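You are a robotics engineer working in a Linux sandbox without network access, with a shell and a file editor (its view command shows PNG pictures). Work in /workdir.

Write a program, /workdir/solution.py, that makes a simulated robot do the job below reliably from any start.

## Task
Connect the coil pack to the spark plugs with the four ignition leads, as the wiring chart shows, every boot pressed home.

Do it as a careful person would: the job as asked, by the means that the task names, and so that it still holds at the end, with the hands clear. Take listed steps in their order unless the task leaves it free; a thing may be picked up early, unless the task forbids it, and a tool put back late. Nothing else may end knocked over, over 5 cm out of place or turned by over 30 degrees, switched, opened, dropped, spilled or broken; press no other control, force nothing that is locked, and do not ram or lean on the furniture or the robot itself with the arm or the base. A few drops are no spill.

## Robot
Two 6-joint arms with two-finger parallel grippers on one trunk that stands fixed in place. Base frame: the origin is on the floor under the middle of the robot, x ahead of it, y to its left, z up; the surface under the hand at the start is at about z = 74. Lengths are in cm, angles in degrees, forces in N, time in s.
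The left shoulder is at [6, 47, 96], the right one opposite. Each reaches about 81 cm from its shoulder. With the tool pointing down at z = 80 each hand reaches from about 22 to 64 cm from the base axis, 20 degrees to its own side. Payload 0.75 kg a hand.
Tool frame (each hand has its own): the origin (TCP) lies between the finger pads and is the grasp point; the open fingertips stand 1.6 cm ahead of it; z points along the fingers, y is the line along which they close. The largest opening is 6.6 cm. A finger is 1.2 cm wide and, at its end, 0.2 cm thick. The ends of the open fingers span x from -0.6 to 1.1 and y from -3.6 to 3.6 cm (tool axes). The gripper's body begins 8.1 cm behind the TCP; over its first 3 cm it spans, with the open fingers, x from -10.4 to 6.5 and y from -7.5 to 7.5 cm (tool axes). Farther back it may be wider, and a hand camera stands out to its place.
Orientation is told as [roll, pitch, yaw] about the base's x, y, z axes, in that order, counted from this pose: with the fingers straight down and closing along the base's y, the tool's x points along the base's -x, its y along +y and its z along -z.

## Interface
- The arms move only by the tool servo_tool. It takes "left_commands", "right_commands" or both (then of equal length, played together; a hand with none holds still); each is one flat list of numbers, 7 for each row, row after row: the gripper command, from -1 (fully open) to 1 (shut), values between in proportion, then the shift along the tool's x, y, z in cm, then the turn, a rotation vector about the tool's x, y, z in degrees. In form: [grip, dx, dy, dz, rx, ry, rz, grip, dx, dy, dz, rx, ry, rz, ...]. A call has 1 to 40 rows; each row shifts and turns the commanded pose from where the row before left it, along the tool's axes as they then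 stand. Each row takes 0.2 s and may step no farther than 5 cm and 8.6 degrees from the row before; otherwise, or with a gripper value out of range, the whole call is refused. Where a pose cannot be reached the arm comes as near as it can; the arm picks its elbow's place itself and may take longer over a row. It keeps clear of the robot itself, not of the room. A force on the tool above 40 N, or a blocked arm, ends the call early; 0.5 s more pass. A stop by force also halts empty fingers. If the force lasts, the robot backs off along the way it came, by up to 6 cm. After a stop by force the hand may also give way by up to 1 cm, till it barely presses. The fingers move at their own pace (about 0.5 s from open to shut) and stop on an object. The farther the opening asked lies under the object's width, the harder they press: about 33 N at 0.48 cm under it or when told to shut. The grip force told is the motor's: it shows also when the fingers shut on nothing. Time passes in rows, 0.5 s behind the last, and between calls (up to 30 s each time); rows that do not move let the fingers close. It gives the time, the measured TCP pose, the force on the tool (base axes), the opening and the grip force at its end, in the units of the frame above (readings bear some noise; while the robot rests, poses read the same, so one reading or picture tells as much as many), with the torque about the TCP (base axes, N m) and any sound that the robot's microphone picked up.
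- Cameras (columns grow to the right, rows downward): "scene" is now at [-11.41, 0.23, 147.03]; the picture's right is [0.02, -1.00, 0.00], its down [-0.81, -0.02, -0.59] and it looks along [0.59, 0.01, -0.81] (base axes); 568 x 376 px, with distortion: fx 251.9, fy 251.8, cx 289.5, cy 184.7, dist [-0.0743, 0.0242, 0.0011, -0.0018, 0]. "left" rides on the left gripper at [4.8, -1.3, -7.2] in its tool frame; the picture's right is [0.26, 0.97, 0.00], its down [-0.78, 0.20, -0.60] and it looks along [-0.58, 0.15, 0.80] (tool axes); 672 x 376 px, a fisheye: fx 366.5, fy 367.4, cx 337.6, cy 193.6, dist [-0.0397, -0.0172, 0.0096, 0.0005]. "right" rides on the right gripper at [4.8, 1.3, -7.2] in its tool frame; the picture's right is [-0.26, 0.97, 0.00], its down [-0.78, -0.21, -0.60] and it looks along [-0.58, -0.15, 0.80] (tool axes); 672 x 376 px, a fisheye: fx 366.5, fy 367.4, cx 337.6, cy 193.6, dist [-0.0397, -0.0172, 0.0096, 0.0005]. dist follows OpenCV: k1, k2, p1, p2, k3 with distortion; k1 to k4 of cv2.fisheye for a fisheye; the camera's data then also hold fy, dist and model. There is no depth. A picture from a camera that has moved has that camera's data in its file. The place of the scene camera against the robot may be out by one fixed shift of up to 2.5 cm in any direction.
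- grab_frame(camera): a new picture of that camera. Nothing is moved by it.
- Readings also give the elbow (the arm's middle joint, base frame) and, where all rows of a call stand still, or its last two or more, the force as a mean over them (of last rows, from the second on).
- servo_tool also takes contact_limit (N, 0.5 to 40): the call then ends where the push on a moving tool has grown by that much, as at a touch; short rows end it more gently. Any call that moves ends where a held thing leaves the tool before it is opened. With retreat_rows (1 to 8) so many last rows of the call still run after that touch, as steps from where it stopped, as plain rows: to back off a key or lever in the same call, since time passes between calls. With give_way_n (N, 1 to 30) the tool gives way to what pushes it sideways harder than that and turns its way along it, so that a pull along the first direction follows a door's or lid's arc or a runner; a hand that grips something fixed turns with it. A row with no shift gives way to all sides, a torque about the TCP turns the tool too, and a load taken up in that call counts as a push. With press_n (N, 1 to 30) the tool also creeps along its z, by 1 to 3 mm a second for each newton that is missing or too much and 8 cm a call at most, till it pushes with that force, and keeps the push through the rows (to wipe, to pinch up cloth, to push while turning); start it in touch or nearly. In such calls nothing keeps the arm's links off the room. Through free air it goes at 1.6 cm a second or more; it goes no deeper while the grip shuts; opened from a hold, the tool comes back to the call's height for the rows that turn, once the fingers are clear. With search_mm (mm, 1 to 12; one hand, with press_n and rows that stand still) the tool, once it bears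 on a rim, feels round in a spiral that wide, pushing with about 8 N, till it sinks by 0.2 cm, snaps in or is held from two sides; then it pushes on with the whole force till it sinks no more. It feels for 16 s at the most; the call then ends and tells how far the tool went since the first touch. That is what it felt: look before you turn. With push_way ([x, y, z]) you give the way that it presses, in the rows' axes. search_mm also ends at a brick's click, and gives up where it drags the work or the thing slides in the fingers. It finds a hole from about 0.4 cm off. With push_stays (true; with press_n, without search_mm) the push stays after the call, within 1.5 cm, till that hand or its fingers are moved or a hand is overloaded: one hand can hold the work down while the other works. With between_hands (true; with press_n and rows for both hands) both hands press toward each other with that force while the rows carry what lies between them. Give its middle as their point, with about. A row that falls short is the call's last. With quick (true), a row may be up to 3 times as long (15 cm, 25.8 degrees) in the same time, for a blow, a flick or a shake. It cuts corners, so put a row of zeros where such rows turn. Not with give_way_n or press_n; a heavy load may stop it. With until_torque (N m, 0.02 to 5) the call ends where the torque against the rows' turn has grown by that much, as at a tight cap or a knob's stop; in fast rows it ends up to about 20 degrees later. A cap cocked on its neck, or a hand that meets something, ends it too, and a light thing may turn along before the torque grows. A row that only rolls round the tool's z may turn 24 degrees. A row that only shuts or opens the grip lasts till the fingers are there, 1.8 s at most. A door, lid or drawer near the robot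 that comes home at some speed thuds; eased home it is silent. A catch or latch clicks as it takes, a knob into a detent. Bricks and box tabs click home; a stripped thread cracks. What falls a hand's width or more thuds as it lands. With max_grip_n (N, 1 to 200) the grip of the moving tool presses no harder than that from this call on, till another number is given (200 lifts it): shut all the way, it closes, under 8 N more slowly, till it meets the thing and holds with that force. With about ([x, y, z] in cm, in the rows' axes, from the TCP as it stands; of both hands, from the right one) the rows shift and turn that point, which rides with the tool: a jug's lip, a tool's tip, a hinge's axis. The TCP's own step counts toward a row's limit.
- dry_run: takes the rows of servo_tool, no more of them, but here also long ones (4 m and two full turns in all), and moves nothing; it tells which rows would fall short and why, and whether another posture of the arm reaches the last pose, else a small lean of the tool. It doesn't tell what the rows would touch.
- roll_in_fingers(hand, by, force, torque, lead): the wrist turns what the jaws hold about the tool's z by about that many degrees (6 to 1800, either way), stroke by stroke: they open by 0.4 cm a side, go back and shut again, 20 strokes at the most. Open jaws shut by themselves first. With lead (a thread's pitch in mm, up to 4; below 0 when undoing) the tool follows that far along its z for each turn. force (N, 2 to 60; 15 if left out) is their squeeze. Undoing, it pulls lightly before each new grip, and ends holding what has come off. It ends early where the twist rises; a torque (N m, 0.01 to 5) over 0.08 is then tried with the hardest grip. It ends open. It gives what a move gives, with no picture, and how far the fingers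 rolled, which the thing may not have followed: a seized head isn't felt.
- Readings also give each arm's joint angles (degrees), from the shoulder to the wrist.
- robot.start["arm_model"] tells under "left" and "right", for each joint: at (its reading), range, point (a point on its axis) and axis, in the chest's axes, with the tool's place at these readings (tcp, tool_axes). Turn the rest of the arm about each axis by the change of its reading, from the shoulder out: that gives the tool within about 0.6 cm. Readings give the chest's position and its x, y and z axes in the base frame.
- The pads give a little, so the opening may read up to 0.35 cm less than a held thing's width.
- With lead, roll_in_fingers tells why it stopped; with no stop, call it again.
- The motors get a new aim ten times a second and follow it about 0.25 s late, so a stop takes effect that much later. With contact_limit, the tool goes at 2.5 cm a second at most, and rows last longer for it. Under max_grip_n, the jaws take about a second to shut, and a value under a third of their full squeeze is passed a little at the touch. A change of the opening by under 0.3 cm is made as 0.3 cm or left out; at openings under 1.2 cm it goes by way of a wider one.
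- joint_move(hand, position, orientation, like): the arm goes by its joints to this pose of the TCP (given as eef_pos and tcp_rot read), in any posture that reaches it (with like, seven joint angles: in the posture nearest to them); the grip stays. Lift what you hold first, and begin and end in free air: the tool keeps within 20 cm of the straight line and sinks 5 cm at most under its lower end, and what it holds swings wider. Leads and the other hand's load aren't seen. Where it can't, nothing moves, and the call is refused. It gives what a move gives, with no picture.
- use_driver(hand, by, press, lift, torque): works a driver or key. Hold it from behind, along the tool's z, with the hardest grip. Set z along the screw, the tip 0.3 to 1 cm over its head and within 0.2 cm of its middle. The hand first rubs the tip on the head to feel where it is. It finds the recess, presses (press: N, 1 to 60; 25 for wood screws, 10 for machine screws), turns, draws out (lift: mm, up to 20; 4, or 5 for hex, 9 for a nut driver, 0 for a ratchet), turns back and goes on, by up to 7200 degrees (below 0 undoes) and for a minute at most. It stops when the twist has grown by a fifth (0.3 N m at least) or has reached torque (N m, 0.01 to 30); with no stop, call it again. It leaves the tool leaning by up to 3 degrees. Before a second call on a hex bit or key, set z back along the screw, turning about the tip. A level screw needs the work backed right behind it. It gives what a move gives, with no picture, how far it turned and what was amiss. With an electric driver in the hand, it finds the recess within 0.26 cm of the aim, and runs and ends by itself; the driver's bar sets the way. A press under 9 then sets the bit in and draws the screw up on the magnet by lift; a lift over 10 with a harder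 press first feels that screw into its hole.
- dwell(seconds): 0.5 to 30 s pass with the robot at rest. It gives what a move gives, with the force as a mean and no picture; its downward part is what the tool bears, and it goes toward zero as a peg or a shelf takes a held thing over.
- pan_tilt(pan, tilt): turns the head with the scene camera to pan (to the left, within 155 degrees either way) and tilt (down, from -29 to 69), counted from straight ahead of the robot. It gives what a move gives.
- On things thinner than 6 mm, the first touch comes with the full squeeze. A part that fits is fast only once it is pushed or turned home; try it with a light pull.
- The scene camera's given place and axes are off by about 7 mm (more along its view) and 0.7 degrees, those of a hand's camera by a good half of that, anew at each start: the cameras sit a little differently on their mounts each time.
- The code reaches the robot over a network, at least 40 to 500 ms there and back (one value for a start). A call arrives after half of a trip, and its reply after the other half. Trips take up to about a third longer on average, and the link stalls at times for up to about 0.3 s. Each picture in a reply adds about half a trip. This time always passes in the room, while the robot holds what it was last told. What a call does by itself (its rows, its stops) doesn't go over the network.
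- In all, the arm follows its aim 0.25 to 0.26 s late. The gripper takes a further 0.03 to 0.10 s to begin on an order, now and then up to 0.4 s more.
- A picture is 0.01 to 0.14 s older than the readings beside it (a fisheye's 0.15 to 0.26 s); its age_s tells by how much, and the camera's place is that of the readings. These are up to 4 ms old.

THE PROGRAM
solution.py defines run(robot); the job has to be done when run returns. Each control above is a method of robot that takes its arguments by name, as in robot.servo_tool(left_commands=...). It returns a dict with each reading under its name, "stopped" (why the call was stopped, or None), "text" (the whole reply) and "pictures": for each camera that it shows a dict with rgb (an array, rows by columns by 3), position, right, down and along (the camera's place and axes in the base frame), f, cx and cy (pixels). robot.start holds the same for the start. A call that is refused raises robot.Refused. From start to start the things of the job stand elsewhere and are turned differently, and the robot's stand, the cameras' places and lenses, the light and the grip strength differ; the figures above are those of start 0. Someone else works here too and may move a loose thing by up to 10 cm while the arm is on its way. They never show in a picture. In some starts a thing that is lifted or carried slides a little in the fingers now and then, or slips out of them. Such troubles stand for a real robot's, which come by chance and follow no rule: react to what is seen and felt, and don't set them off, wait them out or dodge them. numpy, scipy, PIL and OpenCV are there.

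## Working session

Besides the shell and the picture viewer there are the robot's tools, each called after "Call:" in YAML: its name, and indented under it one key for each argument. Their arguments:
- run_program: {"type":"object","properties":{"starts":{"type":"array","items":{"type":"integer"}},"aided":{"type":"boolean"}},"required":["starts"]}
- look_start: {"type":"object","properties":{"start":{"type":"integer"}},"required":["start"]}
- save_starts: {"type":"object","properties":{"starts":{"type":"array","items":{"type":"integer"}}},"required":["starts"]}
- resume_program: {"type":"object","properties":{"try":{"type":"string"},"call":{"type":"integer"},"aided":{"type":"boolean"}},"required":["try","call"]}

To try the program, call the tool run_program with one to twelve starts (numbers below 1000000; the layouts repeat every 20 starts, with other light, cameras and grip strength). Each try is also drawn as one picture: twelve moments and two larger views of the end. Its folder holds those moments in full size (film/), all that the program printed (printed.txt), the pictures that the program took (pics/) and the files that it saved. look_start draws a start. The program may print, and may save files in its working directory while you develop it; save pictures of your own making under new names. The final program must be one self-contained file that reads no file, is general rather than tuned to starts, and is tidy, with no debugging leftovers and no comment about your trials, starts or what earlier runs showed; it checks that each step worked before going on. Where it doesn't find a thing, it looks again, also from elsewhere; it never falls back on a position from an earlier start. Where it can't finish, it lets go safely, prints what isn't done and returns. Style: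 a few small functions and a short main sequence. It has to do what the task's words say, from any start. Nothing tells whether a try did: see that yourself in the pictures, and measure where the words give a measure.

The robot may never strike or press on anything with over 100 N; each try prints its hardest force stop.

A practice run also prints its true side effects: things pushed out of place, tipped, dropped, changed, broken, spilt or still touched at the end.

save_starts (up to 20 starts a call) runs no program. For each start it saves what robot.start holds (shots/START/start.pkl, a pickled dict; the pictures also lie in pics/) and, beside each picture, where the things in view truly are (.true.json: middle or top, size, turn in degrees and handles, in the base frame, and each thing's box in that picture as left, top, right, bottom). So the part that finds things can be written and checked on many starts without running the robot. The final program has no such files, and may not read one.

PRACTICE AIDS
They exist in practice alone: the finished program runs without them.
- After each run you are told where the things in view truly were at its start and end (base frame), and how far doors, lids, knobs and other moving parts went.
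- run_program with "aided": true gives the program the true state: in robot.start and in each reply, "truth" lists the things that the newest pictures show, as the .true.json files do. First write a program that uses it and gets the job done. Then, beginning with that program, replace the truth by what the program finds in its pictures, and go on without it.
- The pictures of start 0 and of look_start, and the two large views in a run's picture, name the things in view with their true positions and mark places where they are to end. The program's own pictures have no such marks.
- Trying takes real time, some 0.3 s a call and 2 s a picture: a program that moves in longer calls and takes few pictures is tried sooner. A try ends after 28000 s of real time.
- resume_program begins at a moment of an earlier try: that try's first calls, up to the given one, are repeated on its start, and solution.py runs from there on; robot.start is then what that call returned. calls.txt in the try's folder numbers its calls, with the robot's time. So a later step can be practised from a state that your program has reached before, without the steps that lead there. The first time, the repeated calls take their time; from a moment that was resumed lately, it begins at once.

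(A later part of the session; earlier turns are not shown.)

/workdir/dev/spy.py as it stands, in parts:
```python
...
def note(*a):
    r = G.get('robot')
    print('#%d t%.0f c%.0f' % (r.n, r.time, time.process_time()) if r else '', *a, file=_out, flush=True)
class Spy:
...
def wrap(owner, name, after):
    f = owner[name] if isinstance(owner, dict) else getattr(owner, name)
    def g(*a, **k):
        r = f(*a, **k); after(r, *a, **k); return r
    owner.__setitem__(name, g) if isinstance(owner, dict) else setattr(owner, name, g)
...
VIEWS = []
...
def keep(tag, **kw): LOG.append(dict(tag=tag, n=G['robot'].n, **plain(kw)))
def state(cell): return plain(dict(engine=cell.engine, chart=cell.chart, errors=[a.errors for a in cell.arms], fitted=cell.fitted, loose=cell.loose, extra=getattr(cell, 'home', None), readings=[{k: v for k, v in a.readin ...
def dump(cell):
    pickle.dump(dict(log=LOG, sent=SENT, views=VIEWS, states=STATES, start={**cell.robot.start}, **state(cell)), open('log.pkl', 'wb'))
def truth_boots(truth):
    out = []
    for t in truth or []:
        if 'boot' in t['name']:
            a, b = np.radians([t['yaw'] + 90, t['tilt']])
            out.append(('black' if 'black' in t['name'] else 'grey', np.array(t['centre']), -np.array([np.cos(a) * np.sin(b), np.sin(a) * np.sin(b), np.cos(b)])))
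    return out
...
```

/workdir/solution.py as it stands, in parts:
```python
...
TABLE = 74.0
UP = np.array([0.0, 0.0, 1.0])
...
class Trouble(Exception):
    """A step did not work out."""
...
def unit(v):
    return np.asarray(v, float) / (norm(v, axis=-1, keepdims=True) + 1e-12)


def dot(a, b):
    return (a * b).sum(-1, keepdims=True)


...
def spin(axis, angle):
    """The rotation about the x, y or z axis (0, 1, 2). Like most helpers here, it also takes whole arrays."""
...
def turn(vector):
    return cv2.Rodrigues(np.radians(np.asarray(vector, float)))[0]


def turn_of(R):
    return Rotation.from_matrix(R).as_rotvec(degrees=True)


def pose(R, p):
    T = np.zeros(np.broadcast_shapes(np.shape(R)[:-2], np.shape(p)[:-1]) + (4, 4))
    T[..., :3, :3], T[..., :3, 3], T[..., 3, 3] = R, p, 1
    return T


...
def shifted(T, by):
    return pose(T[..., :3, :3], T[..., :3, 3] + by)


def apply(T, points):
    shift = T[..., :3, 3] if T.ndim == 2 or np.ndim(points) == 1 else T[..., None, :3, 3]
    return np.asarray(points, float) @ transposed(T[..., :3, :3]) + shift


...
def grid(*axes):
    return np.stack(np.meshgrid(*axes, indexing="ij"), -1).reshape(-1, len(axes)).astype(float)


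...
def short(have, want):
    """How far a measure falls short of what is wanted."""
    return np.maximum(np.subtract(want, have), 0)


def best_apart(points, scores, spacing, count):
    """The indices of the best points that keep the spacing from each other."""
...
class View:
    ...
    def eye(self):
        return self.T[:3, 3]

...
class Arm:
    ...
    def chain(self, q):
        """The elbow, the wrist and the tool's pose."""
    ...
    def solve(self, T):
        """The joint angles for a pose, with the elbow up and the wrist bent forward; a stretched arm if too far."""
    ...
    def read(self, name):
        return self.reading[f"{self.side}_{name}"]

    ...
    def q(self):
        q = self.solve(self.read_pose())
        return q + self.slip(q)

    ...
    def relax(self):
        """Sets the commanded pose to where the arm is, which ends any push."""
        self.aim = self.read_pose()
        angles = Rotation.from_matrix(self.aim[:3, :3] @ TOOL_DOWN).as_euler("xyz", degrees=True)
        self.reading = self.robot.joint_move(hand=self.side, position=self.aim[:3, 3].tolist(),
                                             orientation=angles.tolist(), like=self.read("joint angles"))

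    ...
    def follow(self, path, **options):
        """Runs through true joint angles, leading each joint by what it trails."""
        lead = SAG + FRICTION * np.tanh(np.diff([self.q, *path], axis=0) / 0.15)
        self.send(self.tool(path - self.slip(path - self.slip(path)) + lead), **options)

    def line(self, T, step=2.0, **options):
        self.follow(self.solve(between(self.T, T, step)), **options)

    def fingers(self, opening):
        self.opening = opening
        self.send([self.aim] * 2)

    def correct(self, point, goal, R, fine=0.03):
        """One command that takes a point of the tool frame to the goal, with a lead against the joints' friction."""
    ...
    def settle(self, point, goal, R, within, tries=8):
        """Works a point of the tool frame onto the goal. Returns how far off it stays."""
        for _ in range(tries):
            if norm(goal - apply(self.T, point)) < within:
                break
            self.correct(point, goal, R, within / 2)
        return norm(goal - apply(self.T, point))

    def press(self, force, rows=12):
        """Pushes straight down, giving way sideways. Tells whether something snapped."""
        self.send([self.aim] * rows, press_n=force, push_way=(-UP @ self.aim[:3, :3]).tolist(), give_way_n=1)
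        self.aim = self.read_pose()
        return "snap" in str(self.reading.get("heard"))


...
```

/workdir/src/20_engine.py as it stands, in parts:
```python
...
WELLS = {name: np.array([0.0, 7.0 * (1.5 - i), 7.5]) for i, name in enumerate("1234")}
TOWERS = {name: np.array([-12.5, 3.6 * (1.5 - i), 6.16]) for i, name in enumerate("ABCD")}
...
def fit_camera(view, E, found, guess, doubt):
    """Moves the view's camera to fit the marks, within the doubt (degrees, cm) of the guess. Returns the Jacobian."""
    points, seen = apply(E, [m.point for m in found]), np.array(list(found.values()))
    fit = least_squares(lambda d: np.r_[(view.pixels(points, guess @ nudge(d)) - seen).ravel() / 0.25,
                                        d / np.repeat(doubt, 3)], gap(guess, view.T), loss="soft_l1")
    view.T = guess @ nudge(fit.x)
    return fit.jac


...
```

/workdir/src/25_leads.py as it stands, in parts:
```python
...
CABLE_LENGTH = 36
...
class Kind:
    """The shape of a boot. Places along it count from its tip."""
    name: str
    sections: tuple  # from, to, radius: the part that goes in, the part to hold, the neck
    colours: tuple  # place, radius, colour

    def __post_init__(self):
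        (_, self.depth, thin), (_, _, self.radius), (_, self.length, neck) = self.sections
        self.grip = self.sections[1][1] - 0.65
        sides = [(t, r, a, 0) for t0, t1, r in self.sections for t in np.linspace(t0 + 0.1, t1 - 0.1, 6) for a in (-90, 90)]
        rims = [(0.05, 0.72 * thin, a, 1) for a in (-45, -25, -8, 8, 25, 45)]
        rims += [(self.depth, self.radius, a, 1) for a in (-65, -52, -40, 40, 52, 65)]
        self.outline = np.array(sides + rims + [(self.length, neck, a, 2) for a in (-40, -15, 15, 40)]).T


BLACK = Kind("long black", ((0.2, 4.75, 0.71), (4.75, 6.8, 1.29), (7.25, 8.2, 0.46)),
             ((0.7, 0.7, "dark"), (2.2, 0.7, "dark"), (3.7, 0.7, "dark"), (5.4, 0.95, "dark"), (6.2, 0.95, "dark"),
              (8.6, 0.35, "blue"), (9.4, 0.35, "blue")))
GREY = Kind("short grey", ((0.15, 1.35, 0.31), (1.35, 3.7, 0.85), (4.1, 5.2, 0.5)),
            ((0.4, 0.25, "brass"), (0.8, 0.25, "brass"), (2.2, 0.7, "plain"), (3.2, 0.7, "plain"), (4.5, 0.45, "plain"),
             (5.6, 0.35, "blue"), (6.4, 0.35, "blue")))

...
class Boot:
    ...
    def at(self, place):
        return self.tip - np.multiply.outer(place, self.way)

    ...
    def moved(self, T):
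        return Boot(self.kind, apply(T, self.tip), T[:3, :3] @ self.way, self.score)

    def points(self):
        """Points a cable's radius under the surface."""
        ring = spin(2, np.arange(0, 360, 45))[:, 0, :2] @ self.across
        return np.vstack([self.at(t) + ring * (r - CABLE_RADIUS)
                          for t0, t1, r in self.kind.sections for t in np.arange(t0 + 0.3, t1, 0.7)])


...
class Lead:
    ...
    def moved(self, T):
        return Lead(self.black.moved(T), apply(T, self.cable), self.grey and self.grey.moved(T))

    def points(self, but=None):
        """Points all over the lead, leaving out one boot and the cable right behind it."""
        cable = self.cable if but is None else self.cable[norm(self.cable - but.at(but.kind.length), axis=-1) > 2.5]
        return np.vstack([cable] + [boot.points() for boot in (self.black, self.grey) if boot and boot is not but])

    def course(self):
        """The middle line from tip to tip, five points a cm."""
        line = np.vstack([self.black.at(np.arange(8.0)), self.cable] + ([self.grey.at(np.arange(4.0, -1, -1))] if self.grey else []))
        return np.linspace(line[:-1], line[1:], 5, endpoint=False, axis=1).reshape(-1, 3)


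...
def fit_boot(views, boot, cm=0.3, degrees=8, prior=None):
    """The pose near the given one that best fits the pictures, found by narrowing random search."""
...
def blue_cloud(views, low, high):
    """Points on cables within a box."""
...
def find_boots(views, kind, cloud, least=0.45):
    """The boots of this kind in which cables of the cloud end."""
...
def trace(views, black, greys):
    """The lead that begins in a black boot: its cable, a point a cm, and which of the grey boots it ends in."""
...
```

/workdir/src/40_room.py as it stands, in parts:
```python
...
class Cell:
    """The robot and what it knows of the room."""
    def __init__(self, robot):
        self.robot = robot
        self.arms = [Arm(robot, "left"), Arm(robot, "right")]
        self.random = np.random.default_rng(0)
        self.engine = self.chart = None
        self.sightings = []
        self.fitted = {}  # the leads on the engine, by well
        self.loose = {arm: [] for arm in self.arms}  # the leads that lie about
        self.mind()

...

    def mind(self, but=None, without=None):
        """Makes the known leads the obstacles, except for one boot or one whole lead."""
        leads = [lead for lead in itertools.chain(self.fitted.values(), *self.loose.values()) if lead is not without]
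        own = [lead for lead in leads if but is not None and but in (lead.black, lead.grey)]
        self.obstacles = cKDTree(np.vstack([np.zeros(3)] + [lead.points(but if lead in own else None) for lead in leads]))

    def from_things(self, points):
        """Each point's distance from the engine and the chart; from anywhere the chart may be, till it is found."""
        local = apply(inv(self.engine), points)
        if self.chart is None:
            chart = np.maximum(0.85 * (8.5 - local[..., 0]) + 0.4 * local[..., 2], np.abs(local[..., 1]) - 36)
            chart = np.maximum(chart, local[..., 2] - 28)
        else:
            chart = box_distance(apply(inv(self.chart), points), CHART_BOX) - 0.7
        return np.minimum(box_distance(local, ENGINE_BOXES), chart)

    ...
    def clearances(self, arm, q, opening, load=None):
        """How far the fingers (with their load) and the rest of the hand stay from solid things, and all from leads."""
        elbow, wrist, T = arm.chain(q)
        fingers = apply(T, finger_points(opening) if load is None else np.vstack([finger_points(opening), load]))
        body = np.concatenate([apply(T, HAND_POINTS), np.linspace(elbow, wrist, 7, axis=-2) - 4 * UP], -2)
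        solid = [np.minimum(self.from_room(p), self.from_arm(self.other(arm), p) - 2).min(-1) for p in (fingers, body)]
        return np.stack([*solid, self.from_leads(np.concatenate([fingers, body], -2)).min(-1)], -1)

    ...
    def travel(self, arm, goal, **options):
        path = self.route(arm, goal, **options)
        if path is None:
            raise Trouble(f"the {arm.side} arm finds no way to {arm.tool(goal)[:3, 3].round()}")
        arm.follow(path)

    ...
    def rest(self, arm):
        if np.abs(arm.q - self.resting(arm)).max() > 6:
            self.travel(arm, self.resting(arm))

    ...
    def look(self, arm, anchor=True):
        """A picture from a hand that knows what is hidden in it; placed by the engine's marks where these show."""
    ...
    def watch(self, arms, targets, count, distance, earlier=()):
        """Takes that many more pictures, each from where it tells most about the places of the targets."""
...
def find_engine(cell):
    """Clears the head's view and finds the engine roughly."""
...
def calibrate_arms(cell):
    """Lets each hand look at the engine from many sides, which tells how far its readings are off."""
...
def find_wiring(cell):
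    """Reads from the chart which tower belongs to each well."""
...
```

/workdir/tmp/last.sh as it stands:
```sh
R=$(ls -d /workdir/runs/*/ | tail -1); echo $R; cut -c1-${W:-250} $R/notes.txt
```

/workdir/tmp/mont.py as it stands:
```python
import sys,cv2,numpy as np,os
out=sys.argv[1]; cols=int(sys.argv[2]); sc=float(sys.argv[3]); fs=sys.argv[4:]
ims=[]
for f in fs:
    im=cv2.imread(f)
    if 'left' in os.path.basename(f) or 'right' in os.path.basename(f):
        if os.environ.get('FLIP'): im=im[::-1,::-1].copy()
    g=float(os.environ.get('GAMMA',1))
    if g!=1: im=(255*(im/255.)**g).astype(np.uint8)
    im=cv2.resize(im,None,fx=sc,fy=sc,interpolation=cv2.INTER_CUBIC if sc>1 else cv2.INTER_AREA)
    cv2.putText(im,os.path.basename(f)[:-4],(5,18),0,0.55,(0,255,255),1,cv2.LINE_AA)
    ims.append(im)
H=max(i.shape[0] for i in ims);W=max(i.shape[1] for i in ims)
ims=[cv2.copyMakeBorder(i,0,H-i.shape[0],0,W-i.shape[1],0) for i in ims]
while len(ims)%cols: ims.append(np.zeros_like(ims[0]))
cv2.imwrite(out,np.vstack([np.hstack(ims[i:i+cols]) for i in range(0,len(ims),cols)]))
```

Call:
run_program:
  starts: [8,4,10]
  aided: true

```text
start 8: the program ran to its end; ended at 55 s after 28 calls; force stops 0; side effects: none; picture: runs/018_start8/film.png
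truly, at the start (base frame, cm): blue ignition lead middle [39.5, 50.8, 74.6]; long black boot middle [27.2, 45.0, 75.3], turned -55.0 degrees; short grey boot middle [31.5, 42.2, 74.8], turned -55.0 degrees; blue ignition lead middle [47.3, 26.5, 74.6]; long black boot middle [34.5, 30.8, 75.3], turned -98.0 degrees; short grey boot middle [35.5, 25.7, 74.8], turned -99.0 degrees; blue ignition lead middle [41.9, -21.4, 74.6]; long black boot middle [28.7, -18.1, 75.3], turned -94.0 degrees; short grey boot middle [30.3, -23.0, 74.8], turned -94.0 degrees; blue ignition lead middle [36.3, -40.0, 74.6]; long black boot middle [25.7, -31.5, 75.3], turned -119.0 degrees; short grey boot middle [25.1, -36.6, 74.8], turned -119.0 degrees; wiring chart middle [69.7, 9.9, 87.3], turned -91.0 degrees
truly, at the end (base frame, cm): blue ignition lead middle [39.5, 50.8, 74.6]; long black boot middle [27.2, 45.0, 75.3], turned -55.0 degrees; short grey boot middle [31.5, 42.2, 74.8], turned -55.0 degrees; blue ignition lead middle [47.3, 26.5, 74.6]; long black boot middle [34.5, 30.8, 75.3], turned -98.0 degrees; short grey boot middle [35.5, 25.7, 74.8], turned -99.0 degrees; blue ignition lead middle [41.9, -21.4, 74.6]; long black boot middle [28.7, -18.1, 75.3], turned -94.0 degrees; short grey boot middle [30.3, -23.0, 74.8], turned -94.0 degrees; blue ignition lead middle [36.3, -40.0, 74.6]; long black boot middle [25.7, -31.5, 75.3], turned -119.0 degrees; short grey boot middle [25.1, -36.6, 74.8], turned -119.0 degrees

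start 4: the program ran to its end; ended at 58 s after 28 calls; force stops 0; side effects: none; picture: runs/018_start4/film.png
truly, at the start (base frame, cm): blue ignition lead middle [57.9, 30.0, 74.6]; long black boot middle [44.9, 33.8, 75.3], turned -96.0 degrees; short grey boot middle [46.3, 28.8, 74.8], turned -96.0 degrees; blue ignition lead middle [59.2, 18.0, 74.6]; long black boot middle [45.9, 20.8, 75.3], turned -92.0 degrees; short grey boot middle [47.6, 16.0, 74.8], turned -92.0 degrees; blue ignition lead middle [57.4, -31.1, 74.8]; long black boot middle [44.3, -27.9, 75.3], turned -94.0 degrees; short grey boot middle [45.8, -32.8, 74.8], turned -93.0 degrees; blue ignition lead middle [45.3, -45.7, 74.6]; long black boot middle [32.3, -42.1, 75.3], turned -95.0 degrees; short grey boot middle [33.7, -47.0, 74.8], turned -95.0 degrees
truly, at the end (base frame, cm): blue ignition lead middle [57.9, 30.0, 74.6]; long black boot middle [44.9, 33.8, 75.3], turned -96.0 degrees; short grey boot middle [46.3, 28.8, 74.8], turned -96.0 degrees; blue ignition lead middle [59.2, 18.0, 74.6]; long black boot middle [45.9, 20.8, 75.3], turned -92.0 degrees; short grey boot middle [47.6, 16.0, 74.8], turned -92.0 degrees; blue ignition lead middle [57.4, -31.1, 74.8]; long black boot middle [44.3, -27.9, 75.3], turned -94.0 degrees; short grey boot middle [45.8, -32.8, 74.8], turned -93.0 degrees; blue ignition lead middle [45.3, -45.7, 74.6]; long black boot middle [32.3, -42.1, 75.3], turned -95.0 degrees; short grey boot middle [33.7, -47.0, 74.8], turned -95.0 degrees

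start 10: the program ran to its end; ended at 56 s after 28 calls; force stops 0; side effects: none; picture: runs/018_start10/film.png
truly, at the start (base frame, cm): blue ignition lead middle [35.0, 45.5, 74.6]; long black boot middle [21.5, 44.9, 75.3], turned -77.0 degrees; short grey boot middle [24.4, 40.6, 74.8], turned -77.0 degrees; blue ignition lead middle [36.9, 35.6, 74.6]; long black boot middle [23.4, 34.3, 75.3], turned -74.0 degrees; short grey boot middle [26.5, 30.2, 74.8], turned -74.0 degrees; blue ignition lead middle [36.5, -17.2, 74.6]; long black boot middle [22.9, -16.3, 75.3], turned -84.0 degrees; short grey boot middle [25.3, -20.9, 74.8], turned -84.0 degrees; blue ignition lead middle [39.9, -29.8, 74.6]; long black boot middle [26.7, -26.6, 75.3], turned -94.0 degrees; short grey boot middle [28.3, -31.5, 74.8], turned -94.0 degrees; wiring chart middle [68.2, 18.7, 87.3], turned -90.0 degrees
truly, at the end (base frame, cm): blue ignition lead middle [35.0, 45.5, 74.6]; long black boot middle [21.5, 44.9, 75.3], turned -77.0 degrees; short grey boot middle [24.4, 40.6, 74.8], turned -77.0 degrees; blue ignition lead middle [36.9, 35.6, 74.6]; long black boot middle [23.4, 34.3, 75.3], turned -74.0 degrees; short grey boot middle [26.5, 30.2, 74.8], turned -74.0 degrees; blue ignition lead middle [36.5, -17.2, 74.6]; long black boot middle [22.9, -16.3, 75.3], turned -84.0 degrees; short grey boot middle [25.3, -20.9, 74.8], turned -84.0 degrees; blue ignition lead middle [39.9, -29.8, 74.6]; long black boot middle [26.7, -26.6, 75.3], turned -94.0 degrees; short grey boot middle [28.3, -31.5, 74.8], turned -94.0 degrees
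```

```bash
cd /workdir; tail -n 20 runs/018*/notes.txt | cut -c1-250
```

```text
==> runs/018_start10/notes.txt <==
#28 t56 c2 Traceback (most recent call last):
  File "solution.py", line 1097, in run
    find_engine(cell);calibrate_arms(cell);note(len(cell.sightings),cell.engine[:3,3])
                      ~~~~~~~~~~~~~~^^^^^^
  File "solution.py", line 1003, in calibrate_arms
    raise Trouble(f"the {arm.side} hand's camera does not find the engine")
<run_path>.Trouble: the left hand's camera does not find the engine


==> runs/018_start4/notes.txt <==
#28 t58 c2 Traceback (most recent call last):
  File "solution.py", line 1097, in run
    find_engine(cell);calibrate_arms(cell);note(len(cell.sightings),cell.engine[:3,3])
                      ~~~~~~~~~~~~~~^^^^^^
  File "solution.py", line 1003, in calibrate_arms
    raise Trouble(f"the {arm.side} hand's camera does not find the engine")
<run_path>.Trouble: the left hand's camera does not find the engine


==> runs/018_start8/notes.txt <==
#28 t55 c2 Traceback (most recent call last):
  File "solution.py", line 1097, in run
    find_engine(cell);calibrate_arms(cell);note(len(cell.sightings),cell.engine[:3,3])
                      ~~~~~~~~~~~~~~^^^^^^
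  File "solution.py", line 1003, in calibrate_arms
    raise Trouble(f"the {arm.side} hand's camera does not find the engine")
<run_path>.Trouble: the left hand's camera does not find the engine
```

```bash
cd /workdir; FLIP=1 python tmp/mont.py tmp/a.png 4 0.5 $(ls runs/018_start8/pics/*left.png | tail -n 7) runs/018_start8/pics/00[1-9]_scene.png; cat runs/018_start8/calls.txt | cut -c1-120 | head -12
```

```text
1 1.1 s joint_move
2 3.5 s servo_tool
3 4.5 s joint_move
4 7.6 s servo_tool
5 9.0 s pan_tilt
6 9.4 s grab_frame
7 13.2 s servo_tool
8 14.2 s servo_tool
9 14.6 s grab_frame
10 17.8 s servo_tool
11 18.9 s servo_tool
12 19.3 s grab_frame
```

View /workdir/tmp/a.png

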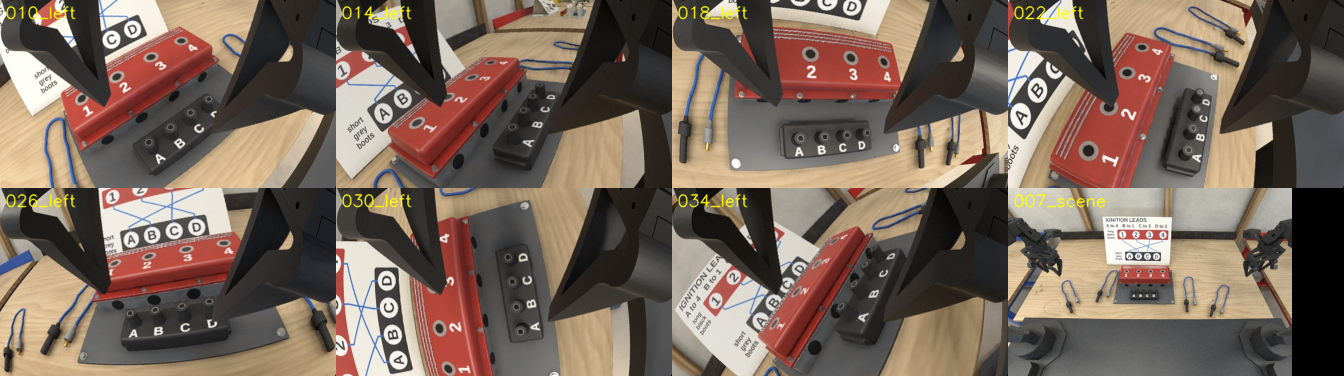

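```bash
cd /workdir; sed -i 's/d \/ np.repeat(doubt, 3)\], gap(guess, view.T), loss/d \/ np.repeat(doubt, 3)], np.zeros(6), loss/' src/20_engine.py
cat > src/50_hand.py <<'E'


# ---------------------------------------------------------------- taking, carrying and plugging in a boot

def pinched(kind, tilt, depth):
    """A boot in the tool frame, held that deep with the fingers tilted toward its tip."""
    way = spin(1, -tilt)[:, 0]
    return Boot(kind, np.array([0.35, 0, depth]) + kind.grip * way, way)


def placements(held, tip, way, step=5):
    """All the tool poses that give the held boot this tip and way."""
    def frame(axis):
        across = np.linalg.svd(axis[None])[2][1]
        return np.column_stack([axis, across, np.cross(axis, across)])

    R = frame(way) @ spin(0, np.arange(0, 360, step)) @ frame(held.way).T
    return pose(R, tip - R @ held.tip)


def backed(T, by):
    return T @ pose(np.eye(3), [0, 0, -by])


def awkwardness(cell, arm, stages):
    """A cost for each of the candidates that pass through these stages (poses, opening); infinite if one cannot."""
    postures = [arm.solve(T) for T, _ in stages]
    ease = np.min([arm.ease(q) for q in postures], 0)
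    cost, able = np.full(len(ease), np.inf), ease > 0
    clear = np.min([cell.clearances(arm, q[able], opening) for q, (_, opening) in zip(postures, stages)], 0)
    faults = short(clear, [0.05, 1.6, 1.0]) ** 2 @ [30, 2, 3] + short(ease[able], 13) ** 2 / 30
    cost[able] = np.where((clear > [-0.15, 0.5, -1]).all(-1), faults + 30 * short(clear[:, 2], 0.1), np.inf)
    return cost


def berth(cell, arm, held, hole, hanging=None):
    """The best tool pose with the held boot home in the hole, and its cost. What hangs beside it must find a footing."""
    T = placements(held, hole - held.kind.depth * UP, -UP)
    shut, loose = 2 * held.kind.radius, 2 * held.kind.radius + 0.9
    cost = awkwardness(cell, arm, [(T, loose), (backed(T, 4), loose), (backed(T, 8), loose),
                                   (shifted(T, (held.kind.depth + 3) * UP), shut)])
    if hanging is not None:
        foot = apply(inv(cell.engine) @ T, hanging)[:, :2]
        from_wells = np.min([norm(foot - well[:2], axis=-1) for well in WELLS.values()], 0)
        cost += np.minimum((short([3.6, 12.5], np.abs(foot).T.T * 0 + [0, 0]).sum() * 0
                            + (np.maximum(np.abs(foot) - [3.6, 12.5], 0) ** 2).sum(-1) + short(from_wells, 3) ** 2), 10)
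    return T[cost.argmin()], cost.min()


def approach(T, boot):
    """The way from a grasp back to where the hand comes from."""
    z = T[..., :3, 2]
    return unit(0.6 * UP - unit(z - boot.way * dot(z, boot.way)))


@dataclass(eq=False)
class Grasp:
    arm: Arm
    T: np.ndarray
    held: Boot
    cost: float


def plan_grasp(cell, arm, lead, boot, hole):
    """The grasp of a boot that best suits both its place and the hole."""
    kind, best = boot.kind, Grasp(arm, None, None, np.inf)
    for tilt, depth in itertools.product(kind.tilts, (0.7, 1.2)):
        held = pinched(kind, tilt, depth)
        T = placements(held, boot.tip, boot.way)
        back = approach(T, boot)
        cell.mind(but=boot)
        cost = awkwardness(cell, arm, [(shifted(T, k * back), 2 * kind.radius + 1.4) for k in (0, 1.5, 3.5, 6)])
        cost += 0.02 * abs(tilt - kind.tilts[0]) + 3 * (depth - 0.7) + 3 * T[:, 2, 1] ** 2
        if cost.min() < best.cost:
            T = T[cost.argmin()]
            cell.mind(without=lead) if kind is BLACK else cell.mind(but=boot, cable=False)
            total = cost.min() + berth(cell, arm, held, hole)[1]
            best = min(best, Grasp(arm, T, held, total), key=lambda grasp: grasp.cost)
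    cell.mind()
    return best


def look_again(cell, arm, boot):
    """The boot as the hand finds it from close by, or None if it is not where it was."""
    view = cell.look(arm, anchor=False)
    ray = unit(boot.middle - view.eye)

    def prior(tips, ways):
        return -0.3 * ((tips - boot.kind.grip * ways - boot.middle) @ ray) ** 2 - 8 * ((ways - boot.way) @ ray) ** 2

    found = fit_boot([view, view], boot, 0.35, 5, prior)
    return found if found.score > 0.4 and norm(found.middle - boot.middle) < 1.2 else None


def take(cell, grasp, boot):
    """Closes the fingers on the boot."""
    arm, kind = grasp.arm, boot.kind
    back = approach(grasp.T, boot)
    arm.opening = 2 * kind.radius + 1.4
    cell.rest(cell.other(arm))
    cell.travel(arm, arm.solve(shifted(grasp.T, 6 * back)))
    found = look_again(cell, arm, boot)
    if found is None:
        raise Trouble(f"the {kind.name} boot is no longer where it was")
    shift = found.middle - boot.middle
    T = shifted(grasp.T, shift - UP * min(shift[2], 0) * (abs(boot.way[2]) < 0.5))
    arm.line(shifted(T, 2.5 * back), step=1.5)
    arm.settle(np.zeros(3), T[:3, 3] + 2.2 * back, T[:3, :3], 0.4)
    arm.line(shifted(T, 0.5 * back), step=0.8)
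    arm.settle(np.zeros(3), T[:3, 3], T[:3, :3], 0.13)
    arm.fingers(0)
    arm.taken_at = arm.T
    check_grip(arm, kind)


def check_grip(arm, kind):
    if not 1.05 * kind.radius < arm.read("width") < 2 * kind.radius + 0.3:
        raise Trouble(f"the {arm.side} hand does not hold the {kind.name} boot properly")


def let_go(cell, arm, opening):
    """Opens the fingers and draws the hand back."""
    arm.relax()
    arm.fingers(opening)
    arm.taken_at = None
    T = arm.T
    ways = unit(-T[:3, 2] + np.outer([0.15, 0.6, 2], UP))
    paths = [arm.solve(shifted(T, np.outer(np.arange(1, 8, 1.3), way))) for way in ways]
    arm.follow(max(paths, key=lambda q: min(arm.ease(q).min(), -2) + min(cell.clearances(arm, q[2:], opening)[:, :2].min(), 0.5)))


def carry(cell, arm, held, hole, height, load, hanging=None, strain=None):
    """Brings the held boot upright to that height over the hole."""
    T, cost = berth(cell, arm, held, hole, hanging)
    if np.isinf(cost):
        raise Trouble(f"the {arm.side} hand has no room to plug in the {held.kind.name} boot")
    cell.travel(arm, arm.solve(shifted(T, (held.kind.depth + height) * UP)), load=load, strain=strain)
    check_grip(arm, held.kind)


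def measure(cell, arm, held, hole):
    """The boot's pose in the fingers, as seen by this hand and from two sides by the other."""
    guess, y = held.moved(arm.T), arm.T[:3, 1]
    guess.squash = np.eye(3) - np.outer(y, y) * short(arm.read("width") / (2 * held.kind.radius - 0.15), 1)
    own = cell.look(arm)
    targets = np.vstack([guess.at(np.linspace(0, held.kind.depth + 0.3, 4)), hole + 0.5 * UP])
    views = cell.watch([cell.other(arm)], targets, 2, 21)
    views += [own] * (own.anchored or len(views) < 2)
    found = max((fit_boot(views, guess, *doubt) for doubt in ((0.15, 3), (0.5, 12))), key=lambda boot: boot.score)
    if found.score < 0.3:
        raise Trouble(f"the {held.kind.name} boot is not seen in the fingers")
    return found.moved(inv(arm.T))


def upright(arm, held):
    """The tool's orientation nearest to its present one that stands the held boot on its tip."""
    R = arm.T[:3, :3]
    return turn(np.degrees(np.cross(R @ held.way, -UP))) @ R


def enter(arm, held, hole):
    """Lowers the tip into the hole in small steps. Tells whether it went in."""
    R, stalls = upright(arm, held), 0
    arm.settle(held.tip, hole + 0.35 * UP, R, 0.08)
    for _ in range(14):
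        off = apply(arm.T, held.tip) - hole
        step = 0.45 if off[2] < -0.4 else 0.22 if norm(off[:2]) < 0.1 or off[2] < -0.2 else 0
        arm.correct(held.tip, hole + (off[2] - step) * UP, R)
        depth = -(apply(arm.T, held.tip) - hole)[2]
        stalls = stalls + 1 if step and depth + off[2] < 0.06 and depth > -0.2 else 0
        if stalls == 2 or depth > min(0.55 * held.kind.depth, 1.6):
            break
    arm.press(7, rows=6)
    return (hole - apply(arm.T, held.tip))[2] > 0.45


def press_home(arm, held, hole):
    """Presses harder and harder till the boot snaps in."""
    for force in (14, 20, 25, 28, 30, 30):
        if arm.press(force):
            return True
    return (hole - apply(arm.T, held.tip))[2] > held.kind.depth - 0.15


def plug_in(cell, arm, held, hole):
    """Lines up the held boot, which hovers over the hole, and presses it home. Returns its pose in the fingers."""
    for _ in range(5):
        found = measure(cell, arm, held, hole)
        surprise, held = norm(found.tip - held.tip) + 8 * norm(found.way - held.way), found
        R = upright(arm, held)
        R = R if surprise < 1 else upright(arm, held)
        arm.line(pose(R, hole + 1.3 * UP - R @ held.tip), step=0.8)
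        check_grip(arm, held.kind)
        if surprise > 0.9:
            continue
        if enter(arm, held, hole):
            press_home(arm, held, hole)
            return held
        arm.relax()
        arm.line(shifted(arm.T, 2 * UP), step=0.8)
    raise Trouble(f"the {held.kind.name} boot does not go into its hole")
E
python - <<'E'
s=open('src/50_hand.py').read()
a=s.index("        cost += np.minimum((short([3.6");b=s.index("    return T[cost.argmin()], cost.min()")
s=s[:a]+"        cost += np.minimum((short([3.6, 12.5], np.abs(foot)) ** 2).sum(-1) + short(from_wells, 3) ** 2, 10)\n"+s[b:]
s=s.replace("        R = R if surprise < 1 else upright(arm, held)\n","")
s=s.replace("cell.mind(without=lead) if kind is BLACK else cell.mind(but=boot, cable=False)","cell.mind(carried=boot)")
open('src/50_hand.py','w').write(s)
s=open('src/25_leads.py').read()
s=s.replace("""    colours: tuple  # place, radius, colour
""","""    colours: tuple  # place, radius, colour
    tilts: tuple  # how far the fingers may lean toward its tip, the best first
""")
s=s.replace("""(9.4, 0.35, "blue")))""","""(9.4, 0.35, "blue")), (35, 39, 28, 22))""").replace("""(6.4, 0.35, "blue")))""","""(6.4, 0.35, "blue")), (37, 43, 50, 30, 22))""")
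a=s.index("    def points(self, but=None)");b=s.index("    def course(self)")
s=s[:a]+'''    def points(self, aimed_at=None, carried=None):
        """Points all over the lead, without a boot that the hand is after and without what a carried boot drags along."""
        boots, cable = [boot for boot in (self.black, self.grey) if boot], self.cable
        if carried is self.black:
            return np.zeros((0, 3))
        if carried in boots:
            boots, cable = boots[:1], cable[:6]
        if aimed_at in boots:
            boots.remove(aimed_at)
            cable = cable[norm(cable - aimed_at.at(aimed_at.kind.length), axis=-1) > 2.5]
        return np.vstack([cable] + [boot.points() for boot in boots])

'''+s[b:]
open('src/25_leads.py','w').write(s)
s=open('src/40_room.py').read()
a=s.index("    def mind(");b=s.index("    def from_things")
s=s[:a]+'''    def mind(self, **exceptions):
        """Makes the known leads the obstacles."""
        leads = itertools.chain(self.fitted.values(), *self.loose.values())
        self.obstacles = cKDTree(np.vstack([np.zeros(3)] + [lead.points(**exceptions) for lead in leads]))

'''+s[b:]
open('src/40_room.py','w').write(s)
E
cat > src/60_job.py <<'E'


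# ---------------------------------------------------------------- the job

ORDER = "3241"  # the hands come from the sides, so the inner wells go first


def survey(cell, arm):
    """Finds the loose leads on this arm's side of the table."""
    area = grid(np.linspace(20, 62, 7), np.linspace(15, 55, 7) * arm.sign, [TABLE + 0.5])
    area = area[cell.from_things(area) > 0]
    low, high = area.min(0) - [10, 10, 0.5], area.max(0) + [10, 10, 4]
    views = cell.watch([arm], area, 3, 33)
    cloud = blue_cloud(views, low, high)
    if len(cloud) > 10:
        spots = cloud[best_apart(cloud, cloud[:, 0], 2.5, 40)]
        spots = np.vstack([spots, spots + 8 * unit(spots - cloud.mean(0)) * [1, 1, 0]])
        views = cell.watch([arm], spots[cell.from_things(spots) > 0], 3, 26, views)
    cloud = blue_cloud(views, low, high)
    greys = find_boots(views, GREY, cloud)
    cell.loose[arm] = [trace(views, black, greys) for black in find_boots(views, BLACK, cloud, 0.55)]
    cell.mind()
    return cell.loose[arm]


def pinned(lead, others):
    """Whether another lead lies across this one."""
    for other in others:
        apart = other.course()[:, None] - lead.course()
        if other is not lead and ((norm(apart[..., :2], axis=-1) < 0.3) & (apart[..., 2] > -0.1)).any():
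            return True
    return False


def fit_black(cell, well):
    """Fetches a lead from the table and plugs its black boot into the well."""
    hole = apply(cell.engine, WELLS[well])
    arm = cell.arms[int(WELLS[well][1] < 0)]
    cell.rest(cell.other(arm))
    leads = survey(cell, arm)
    options = [(plan_grasp(cell, arm, lead, lead.black, hole), lead) for lead in leads if not pinned(lead, leads)]
    options = [option for option in options if np.isfinite(option[0].cost)]
    if not options:
        raise Trouble(f"no lead can be taken on the {arm.side}")
    grasp, lead = min(options, key=lambda option: option[0].cost)
    take(cell, grasp, lead.black)
    cell.mind(carried=lead.black)
    load = lead.moved(inv(grasp.T))
    lifts = [shifted(arm.T, 15 * UP + k * unit((arm.shoulder - arm.T[:3, 3]) * [1, 1, 0])) for k in (0, 4, 8)]
    arm.line(max(lifts, key=lambda T: min(arm.ease(arm.solve(T)), 2)), step=1.5)
    check_grip(arm, BLACK)
    hanging = load.grey and load.grey.tip
    carry(cell, arm, grasp.held, hole + [0, 13 * arm.sign, 2], 3, load.points()[::3], hanging)
    carry(cell, arm, grasp.held, hole, 2.5, load.points()[::3], hanging)
    cell.loose[arm] = [lead.moved(arm.T @ inv(grasp.T)) if other is lead else other for other in leads]
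    cell.mind(aimed_at=cell.loose[arm][leads.index(lead)].black)
    plug_in(cell, arm, grasp.held, hole)
    cell.fitted[well] = cell.loose[arm].pop(leads.index(lead))
    cell.mind()
    let_go(cell, arm, 2 * BLACK.radius + 0.9)


def arch(black, grey):
    """The likely course of a cable between two upright boots."""
    t = np.linspace(0, 1, CABLE_LENGTH)[:, None]
    a, b = black.at(BLACK.length), grey.at(GREY.length)
    return a + (b - a) * t * t * (3 - 2 * t) + UP * 2 * t * (1 - t) * np.sqrt(max(31 ** 2 - norm(b - a) ** 2, 0))


def fit_grey(cell, well, tower):
    """Takes the grey boot of the lead in the well and plugs it into the tower."""
    lead, hole = cell.fitted[well], apply(cell.engine, TOWERS[tower])
    for arm in cell.arms:
        cell.rest(arm)
    grasp = min((plan_grasp(cell, arm, lead, lead.grey, hole) for arm in cell.arms), key=lambda grasp: grasp.cost)
    if np.isinf(grasp.cost):
        raise Trouble("the short grey boot cannot be taken")
    arm = grasp.arm
    take(cell, grasp, lead.grey)
    cell.mind(carried=lead.grey)
    arm.line(shifted(arm.T, 2.5 * UP), step=0.8)
    load = np.vstack([grasp.held.points()[::3], grasp.held.at(np.arange(6.0, 10))])

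    def strain(T):
        return short(23, norm(apply(T, load[-1]) - lead.black.at(BLACK.length + 3), axis=-1)) ** 2

    carry(cell, arm, grasp.held, hole, 2.5, load, strain=strain)
    lead.grey = grasp.held.moved(arm.T)
    lead.cable = arch(lead.black, lead.grey)
    cell.mind(aimed_at=lead.grey)
    plug_in(cell, arm, grasp.held, hole)
    cell.home.add(tower)
    let_go(cell, arm, 2 * GREY.radius + 0.9)


def in_hole(views, kind, hole):
    """The boot that stands in this hole, if any."""
    boots = [fit_boot(views, Boot(kind, hole - depth * UP, -UP), 0.2, 3) for depth in (kind.depth, 0.55 * kind.depth)]
    boot = max(boots, key=lambda boot: boot.score)
    return boot if boot.score > 0.3 else None


def inspect(cell, wiring, well):
    """Looks at the lead in this well."""
    lead = cell.fitted[well]
    targets = np.vstack([lead.cable[::3], lead.black.at([5.5, 6.5, 7.5])] + ([lead.grey.at([1.5, 2.5, 3.5, 4.5])] if lead.grey else []))
    views = cell.watch(cell.arms, targets, 4, 26)
    black = in_hole(views, BLACK, apply(cell.engine, WELLS[well]))
    if wiring[well] in cell.home:
        greys = [in_hole(views, GREY, apply(cell.engine, TOWERS[wiring[well]]))]
    else:
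        middle = apply(cell.engine, WELLS[well])
        greys = find_boots(views, GREY, blue_cloud(views, middle - [12, 12, 6], middle + [12, 12, 12]))
    cell.fitted[well] = trace(views, black, greys)
    cell.mind()
E
sed -i 's/        self.loose = {arm: \[\] for arm in self.arms}  # the leads that lie about/&\n        self.home = set()/' src/40_room.py
cat > dev/hooks.py <<'E'
def bs(b): return 'None' if b is None else f"{b.kind.name[-5:]} {b.tip} {b.way} s{b.score:.2f}"
def ls(l): return f"[{bs(l.black)} -> {bs(l.grey)} n{len(l.cable)} top{l.cable[:,2].max():.0f}]"
def hd(arm,T): z=T[:3,2];return f"head {np.degrees(np.arctan2(z[1],z[0])):.0f} pitch {-np.degrees(np.arcsin(z[2])):.0f} q{arm.solve(T).round()}"
def tr(kind,near):
    B=[b for b in truth_boots(G['robot'].truth) if b[0] in kind.name]
    if not B:return ''
    k,c,d=min(B,key=lambda b:norm(b[1]-near));return f"true {c+d*(3.5 if kind is BLACK else 2)-near} {d}"
g=globals()
wrap(g,'find_wiring',lambda r,cell:note('wiring',r,len(VIEWS),'engine',cell.engine[:2,3],'chart',cell.chart[:2,3],turn_of(cell.chart[:3,:3])[2].round()))
wrap(g,'survey',lambda r,cell,arm:(note('survey',len(VIEWS),*[ls(l)+str(pinned(l,r)) for l in r]),keep('survey',leads=r,upto=len(VIEWS))))
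wrap(g,'plan_grasp',lambda r,cell,arm,lead,boot,hole:note(' plan',arm.side,'%.1f'%r.cost,'' if r.T is None else hd(arm,r.T)+f" {r.held.way} {r.held.middle[2]:.1f}"))
wrap(g,'look_again',lambda r,cell,arm,boot:(note(' again',len(VIEWS),None if r is None else f"{r.middle-boot.middle} {r.way-boot.way} {r.score:.2f}"),keep('again',boots=[boot,r],upto=len(VIEWS))))
wrap(g,'take',lambda r,cell,grasp,boot:note(' took',grasp.arm.T[:3,3]-grasp.T[:3,3],'w',grasp.arm.read('width'),grasp.arm.read('grasp_force')))
wrap(g,'carry',lambda r,cell,arm,held,hole,*a,**k:note(' carried',hd(arm,arm.T),apply(arm.T,held.tip)-hole,'w',arm.read('width')))
wrap(g,'measure',lambda r,cell,arm,held,hole:(note(' measured',len(VIEWS),[int(v['anchored']) for v in VIEWS[-3:]],r.tip-held.tip,r.way-held.way,'%.2f'%r.score,'at',apply(arm.T,r.tip)-hole,arm.T[:3,:3]@r.way,tr(held.kind,hole)),keep('measure',boots=[r.moved(arm.T)],hole=hole,upto=len(VIEWS))))
wrap(g,'enter',lambda r,arm,held,hole:note(' entered',r,apply(arm.T,held.tip)-hole,arm.T[:3,:3]@held.way,arm.read('contact_force'),tr(held.kind,hole)))
wrap(g,'press_home',lambda r,arm,held,hole:note(' pressed',r,apply(arm.T,held.tip)-hole,arm.T[:3,:3]@held.way,arm.read('contact_force'),tr(held.kind,hole)))
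wrap(g,'in_hole',lambda r,views,kind,hole:note(' in_hole',None if r is None else f"{r.tip-hole} {r.way} {r.score:.2f}"))
wrap(g,'inspect',lambda r,cell,*a:(note('inspected',len(VIEWS),ls(cell.fitted[a[-1]])),keep('inspect',leads=list(cell.fitted.values()),upto=len(VIEWS))))
def mark(cell): STATES[cell.robot.n]=state(cell)
E
cat > dev/exp12.py <<'E'
def run(robot):
    robot=Spy(robot);cell=Cell(robot)
    try:
        find_engine(cell);calibrate_arms(cell)
        wiring=find_wiring(cell);mark(cell)
        for well in ORDER:
            fit_black(cell,well);inspect(cell,wiring,well);mark(cell)
            fit_grey(cell,well,wiring[well]);inspect(cell,wiring,well);mark(cell)
        for arm in cell.arms: cell.rest(arm)
    except Exception: note(traceback.format_exc()[-900:])
    dump(cell)
E
cat > dev/build.sh <<'E'
cd /workdir; cat src/[1-8]*.py dev/spy.py dev/hooks.py dev/$1.py > solution.py; cd tmp; python -c "exec(open('../solution.py').read())"
E
sh dev/build.sh exp12
```

```text
(no output)
```

Call:
run_program:
  starts: [8]
  aided: true

```text
start 8: the program ran to its end; ended at 188 s after 82 calls; force stops 0; side effects: none; picture: runs/019_start8/film.png
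truly, at the start (base frame, cm): blue ignition lead middle [39.5, 50.8, 74.6]; long black boot middle [27.2, 45.0, 75.3], turned -55.0 degrees; short grey boot middle [31.5, 42.2, 74.8], turned -55.0 degrees; blue ignition lead middle [47.3, 26.5, 74.6]; long black boot middle [34.5, 30.8, 75.3], turned -98.0 degrees; short grey boot middle [35.5, 25.7, 74.8], turned -99.0 degrees; blue ignition lead middle [41.9, -21.4, 74.6]; long black boot middle [28.7, -18.1, 75.3], turned -94.0 degrees; short grey boot middle [30.3, -23.0, 74.8], turned -94.0 degrees; blue ignition lead middle [36.3, -40.0, 74.6]; long black boot middle [25.7, -31.5, 75.3], turned -119.0 degrees; short grey boot middle [25.1, -36.6, 74.8], turned -119.0 degrees; wiring chart middle [69.7, 9.9, 87.3], turned -91.0 degrees
truly, at the end (base frame, cm): blue ignition lead middle [39.5, 50.8, 74.6]; long black boot middle [27.2, 45.0, 75.3], turned -55.0 degrees; short grey boot middle [31.5, 42.2, 74.8], turned -55.0 degrees; blue ignition lead middle [47.3, 26.5, 74.6]; long black boot middle [34.5, 30.8, 75.3], turned -98.0 degrees; short grey boot middle [35.5, 25.7, 74.8], turned -99.0 degrees; blue ignition lead middle [41.9, -21.4, 74.6]; long black boot middle [28.7, -18.1, 75.3], turned -94.0 degrees; short grey boot middle [30.3, -23.0, 74.8], turned -94.0 degrees; blue ignition lead middle [36.3, -40.0, 74.6]; long black boot middle [25.7, -31.5, 75.3], turned -119.0 degrees; short grey boot middle [25.1, -36.6, 74.8], turned -119.0 degrees
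```

```bash
cd /workdir; W=300 sh tmp/last.sh
```

```text
/workdir/runs/019_start8/
#82 t188 c9 Traceback (most recent call last):
  File "solution.py", line 1439, in run
    wiring=find_wiring(cell);mark(cell)
  File "solution.py", line 1370, in g
    r = f(*a, **k); after(r, *a, **k); return r
  File "solution.py", line 1031, in find_wiring
    raise Trouble("the wiring chart cannot be read")
<run_path>.Trouble: the wiring chart cannot be read
```

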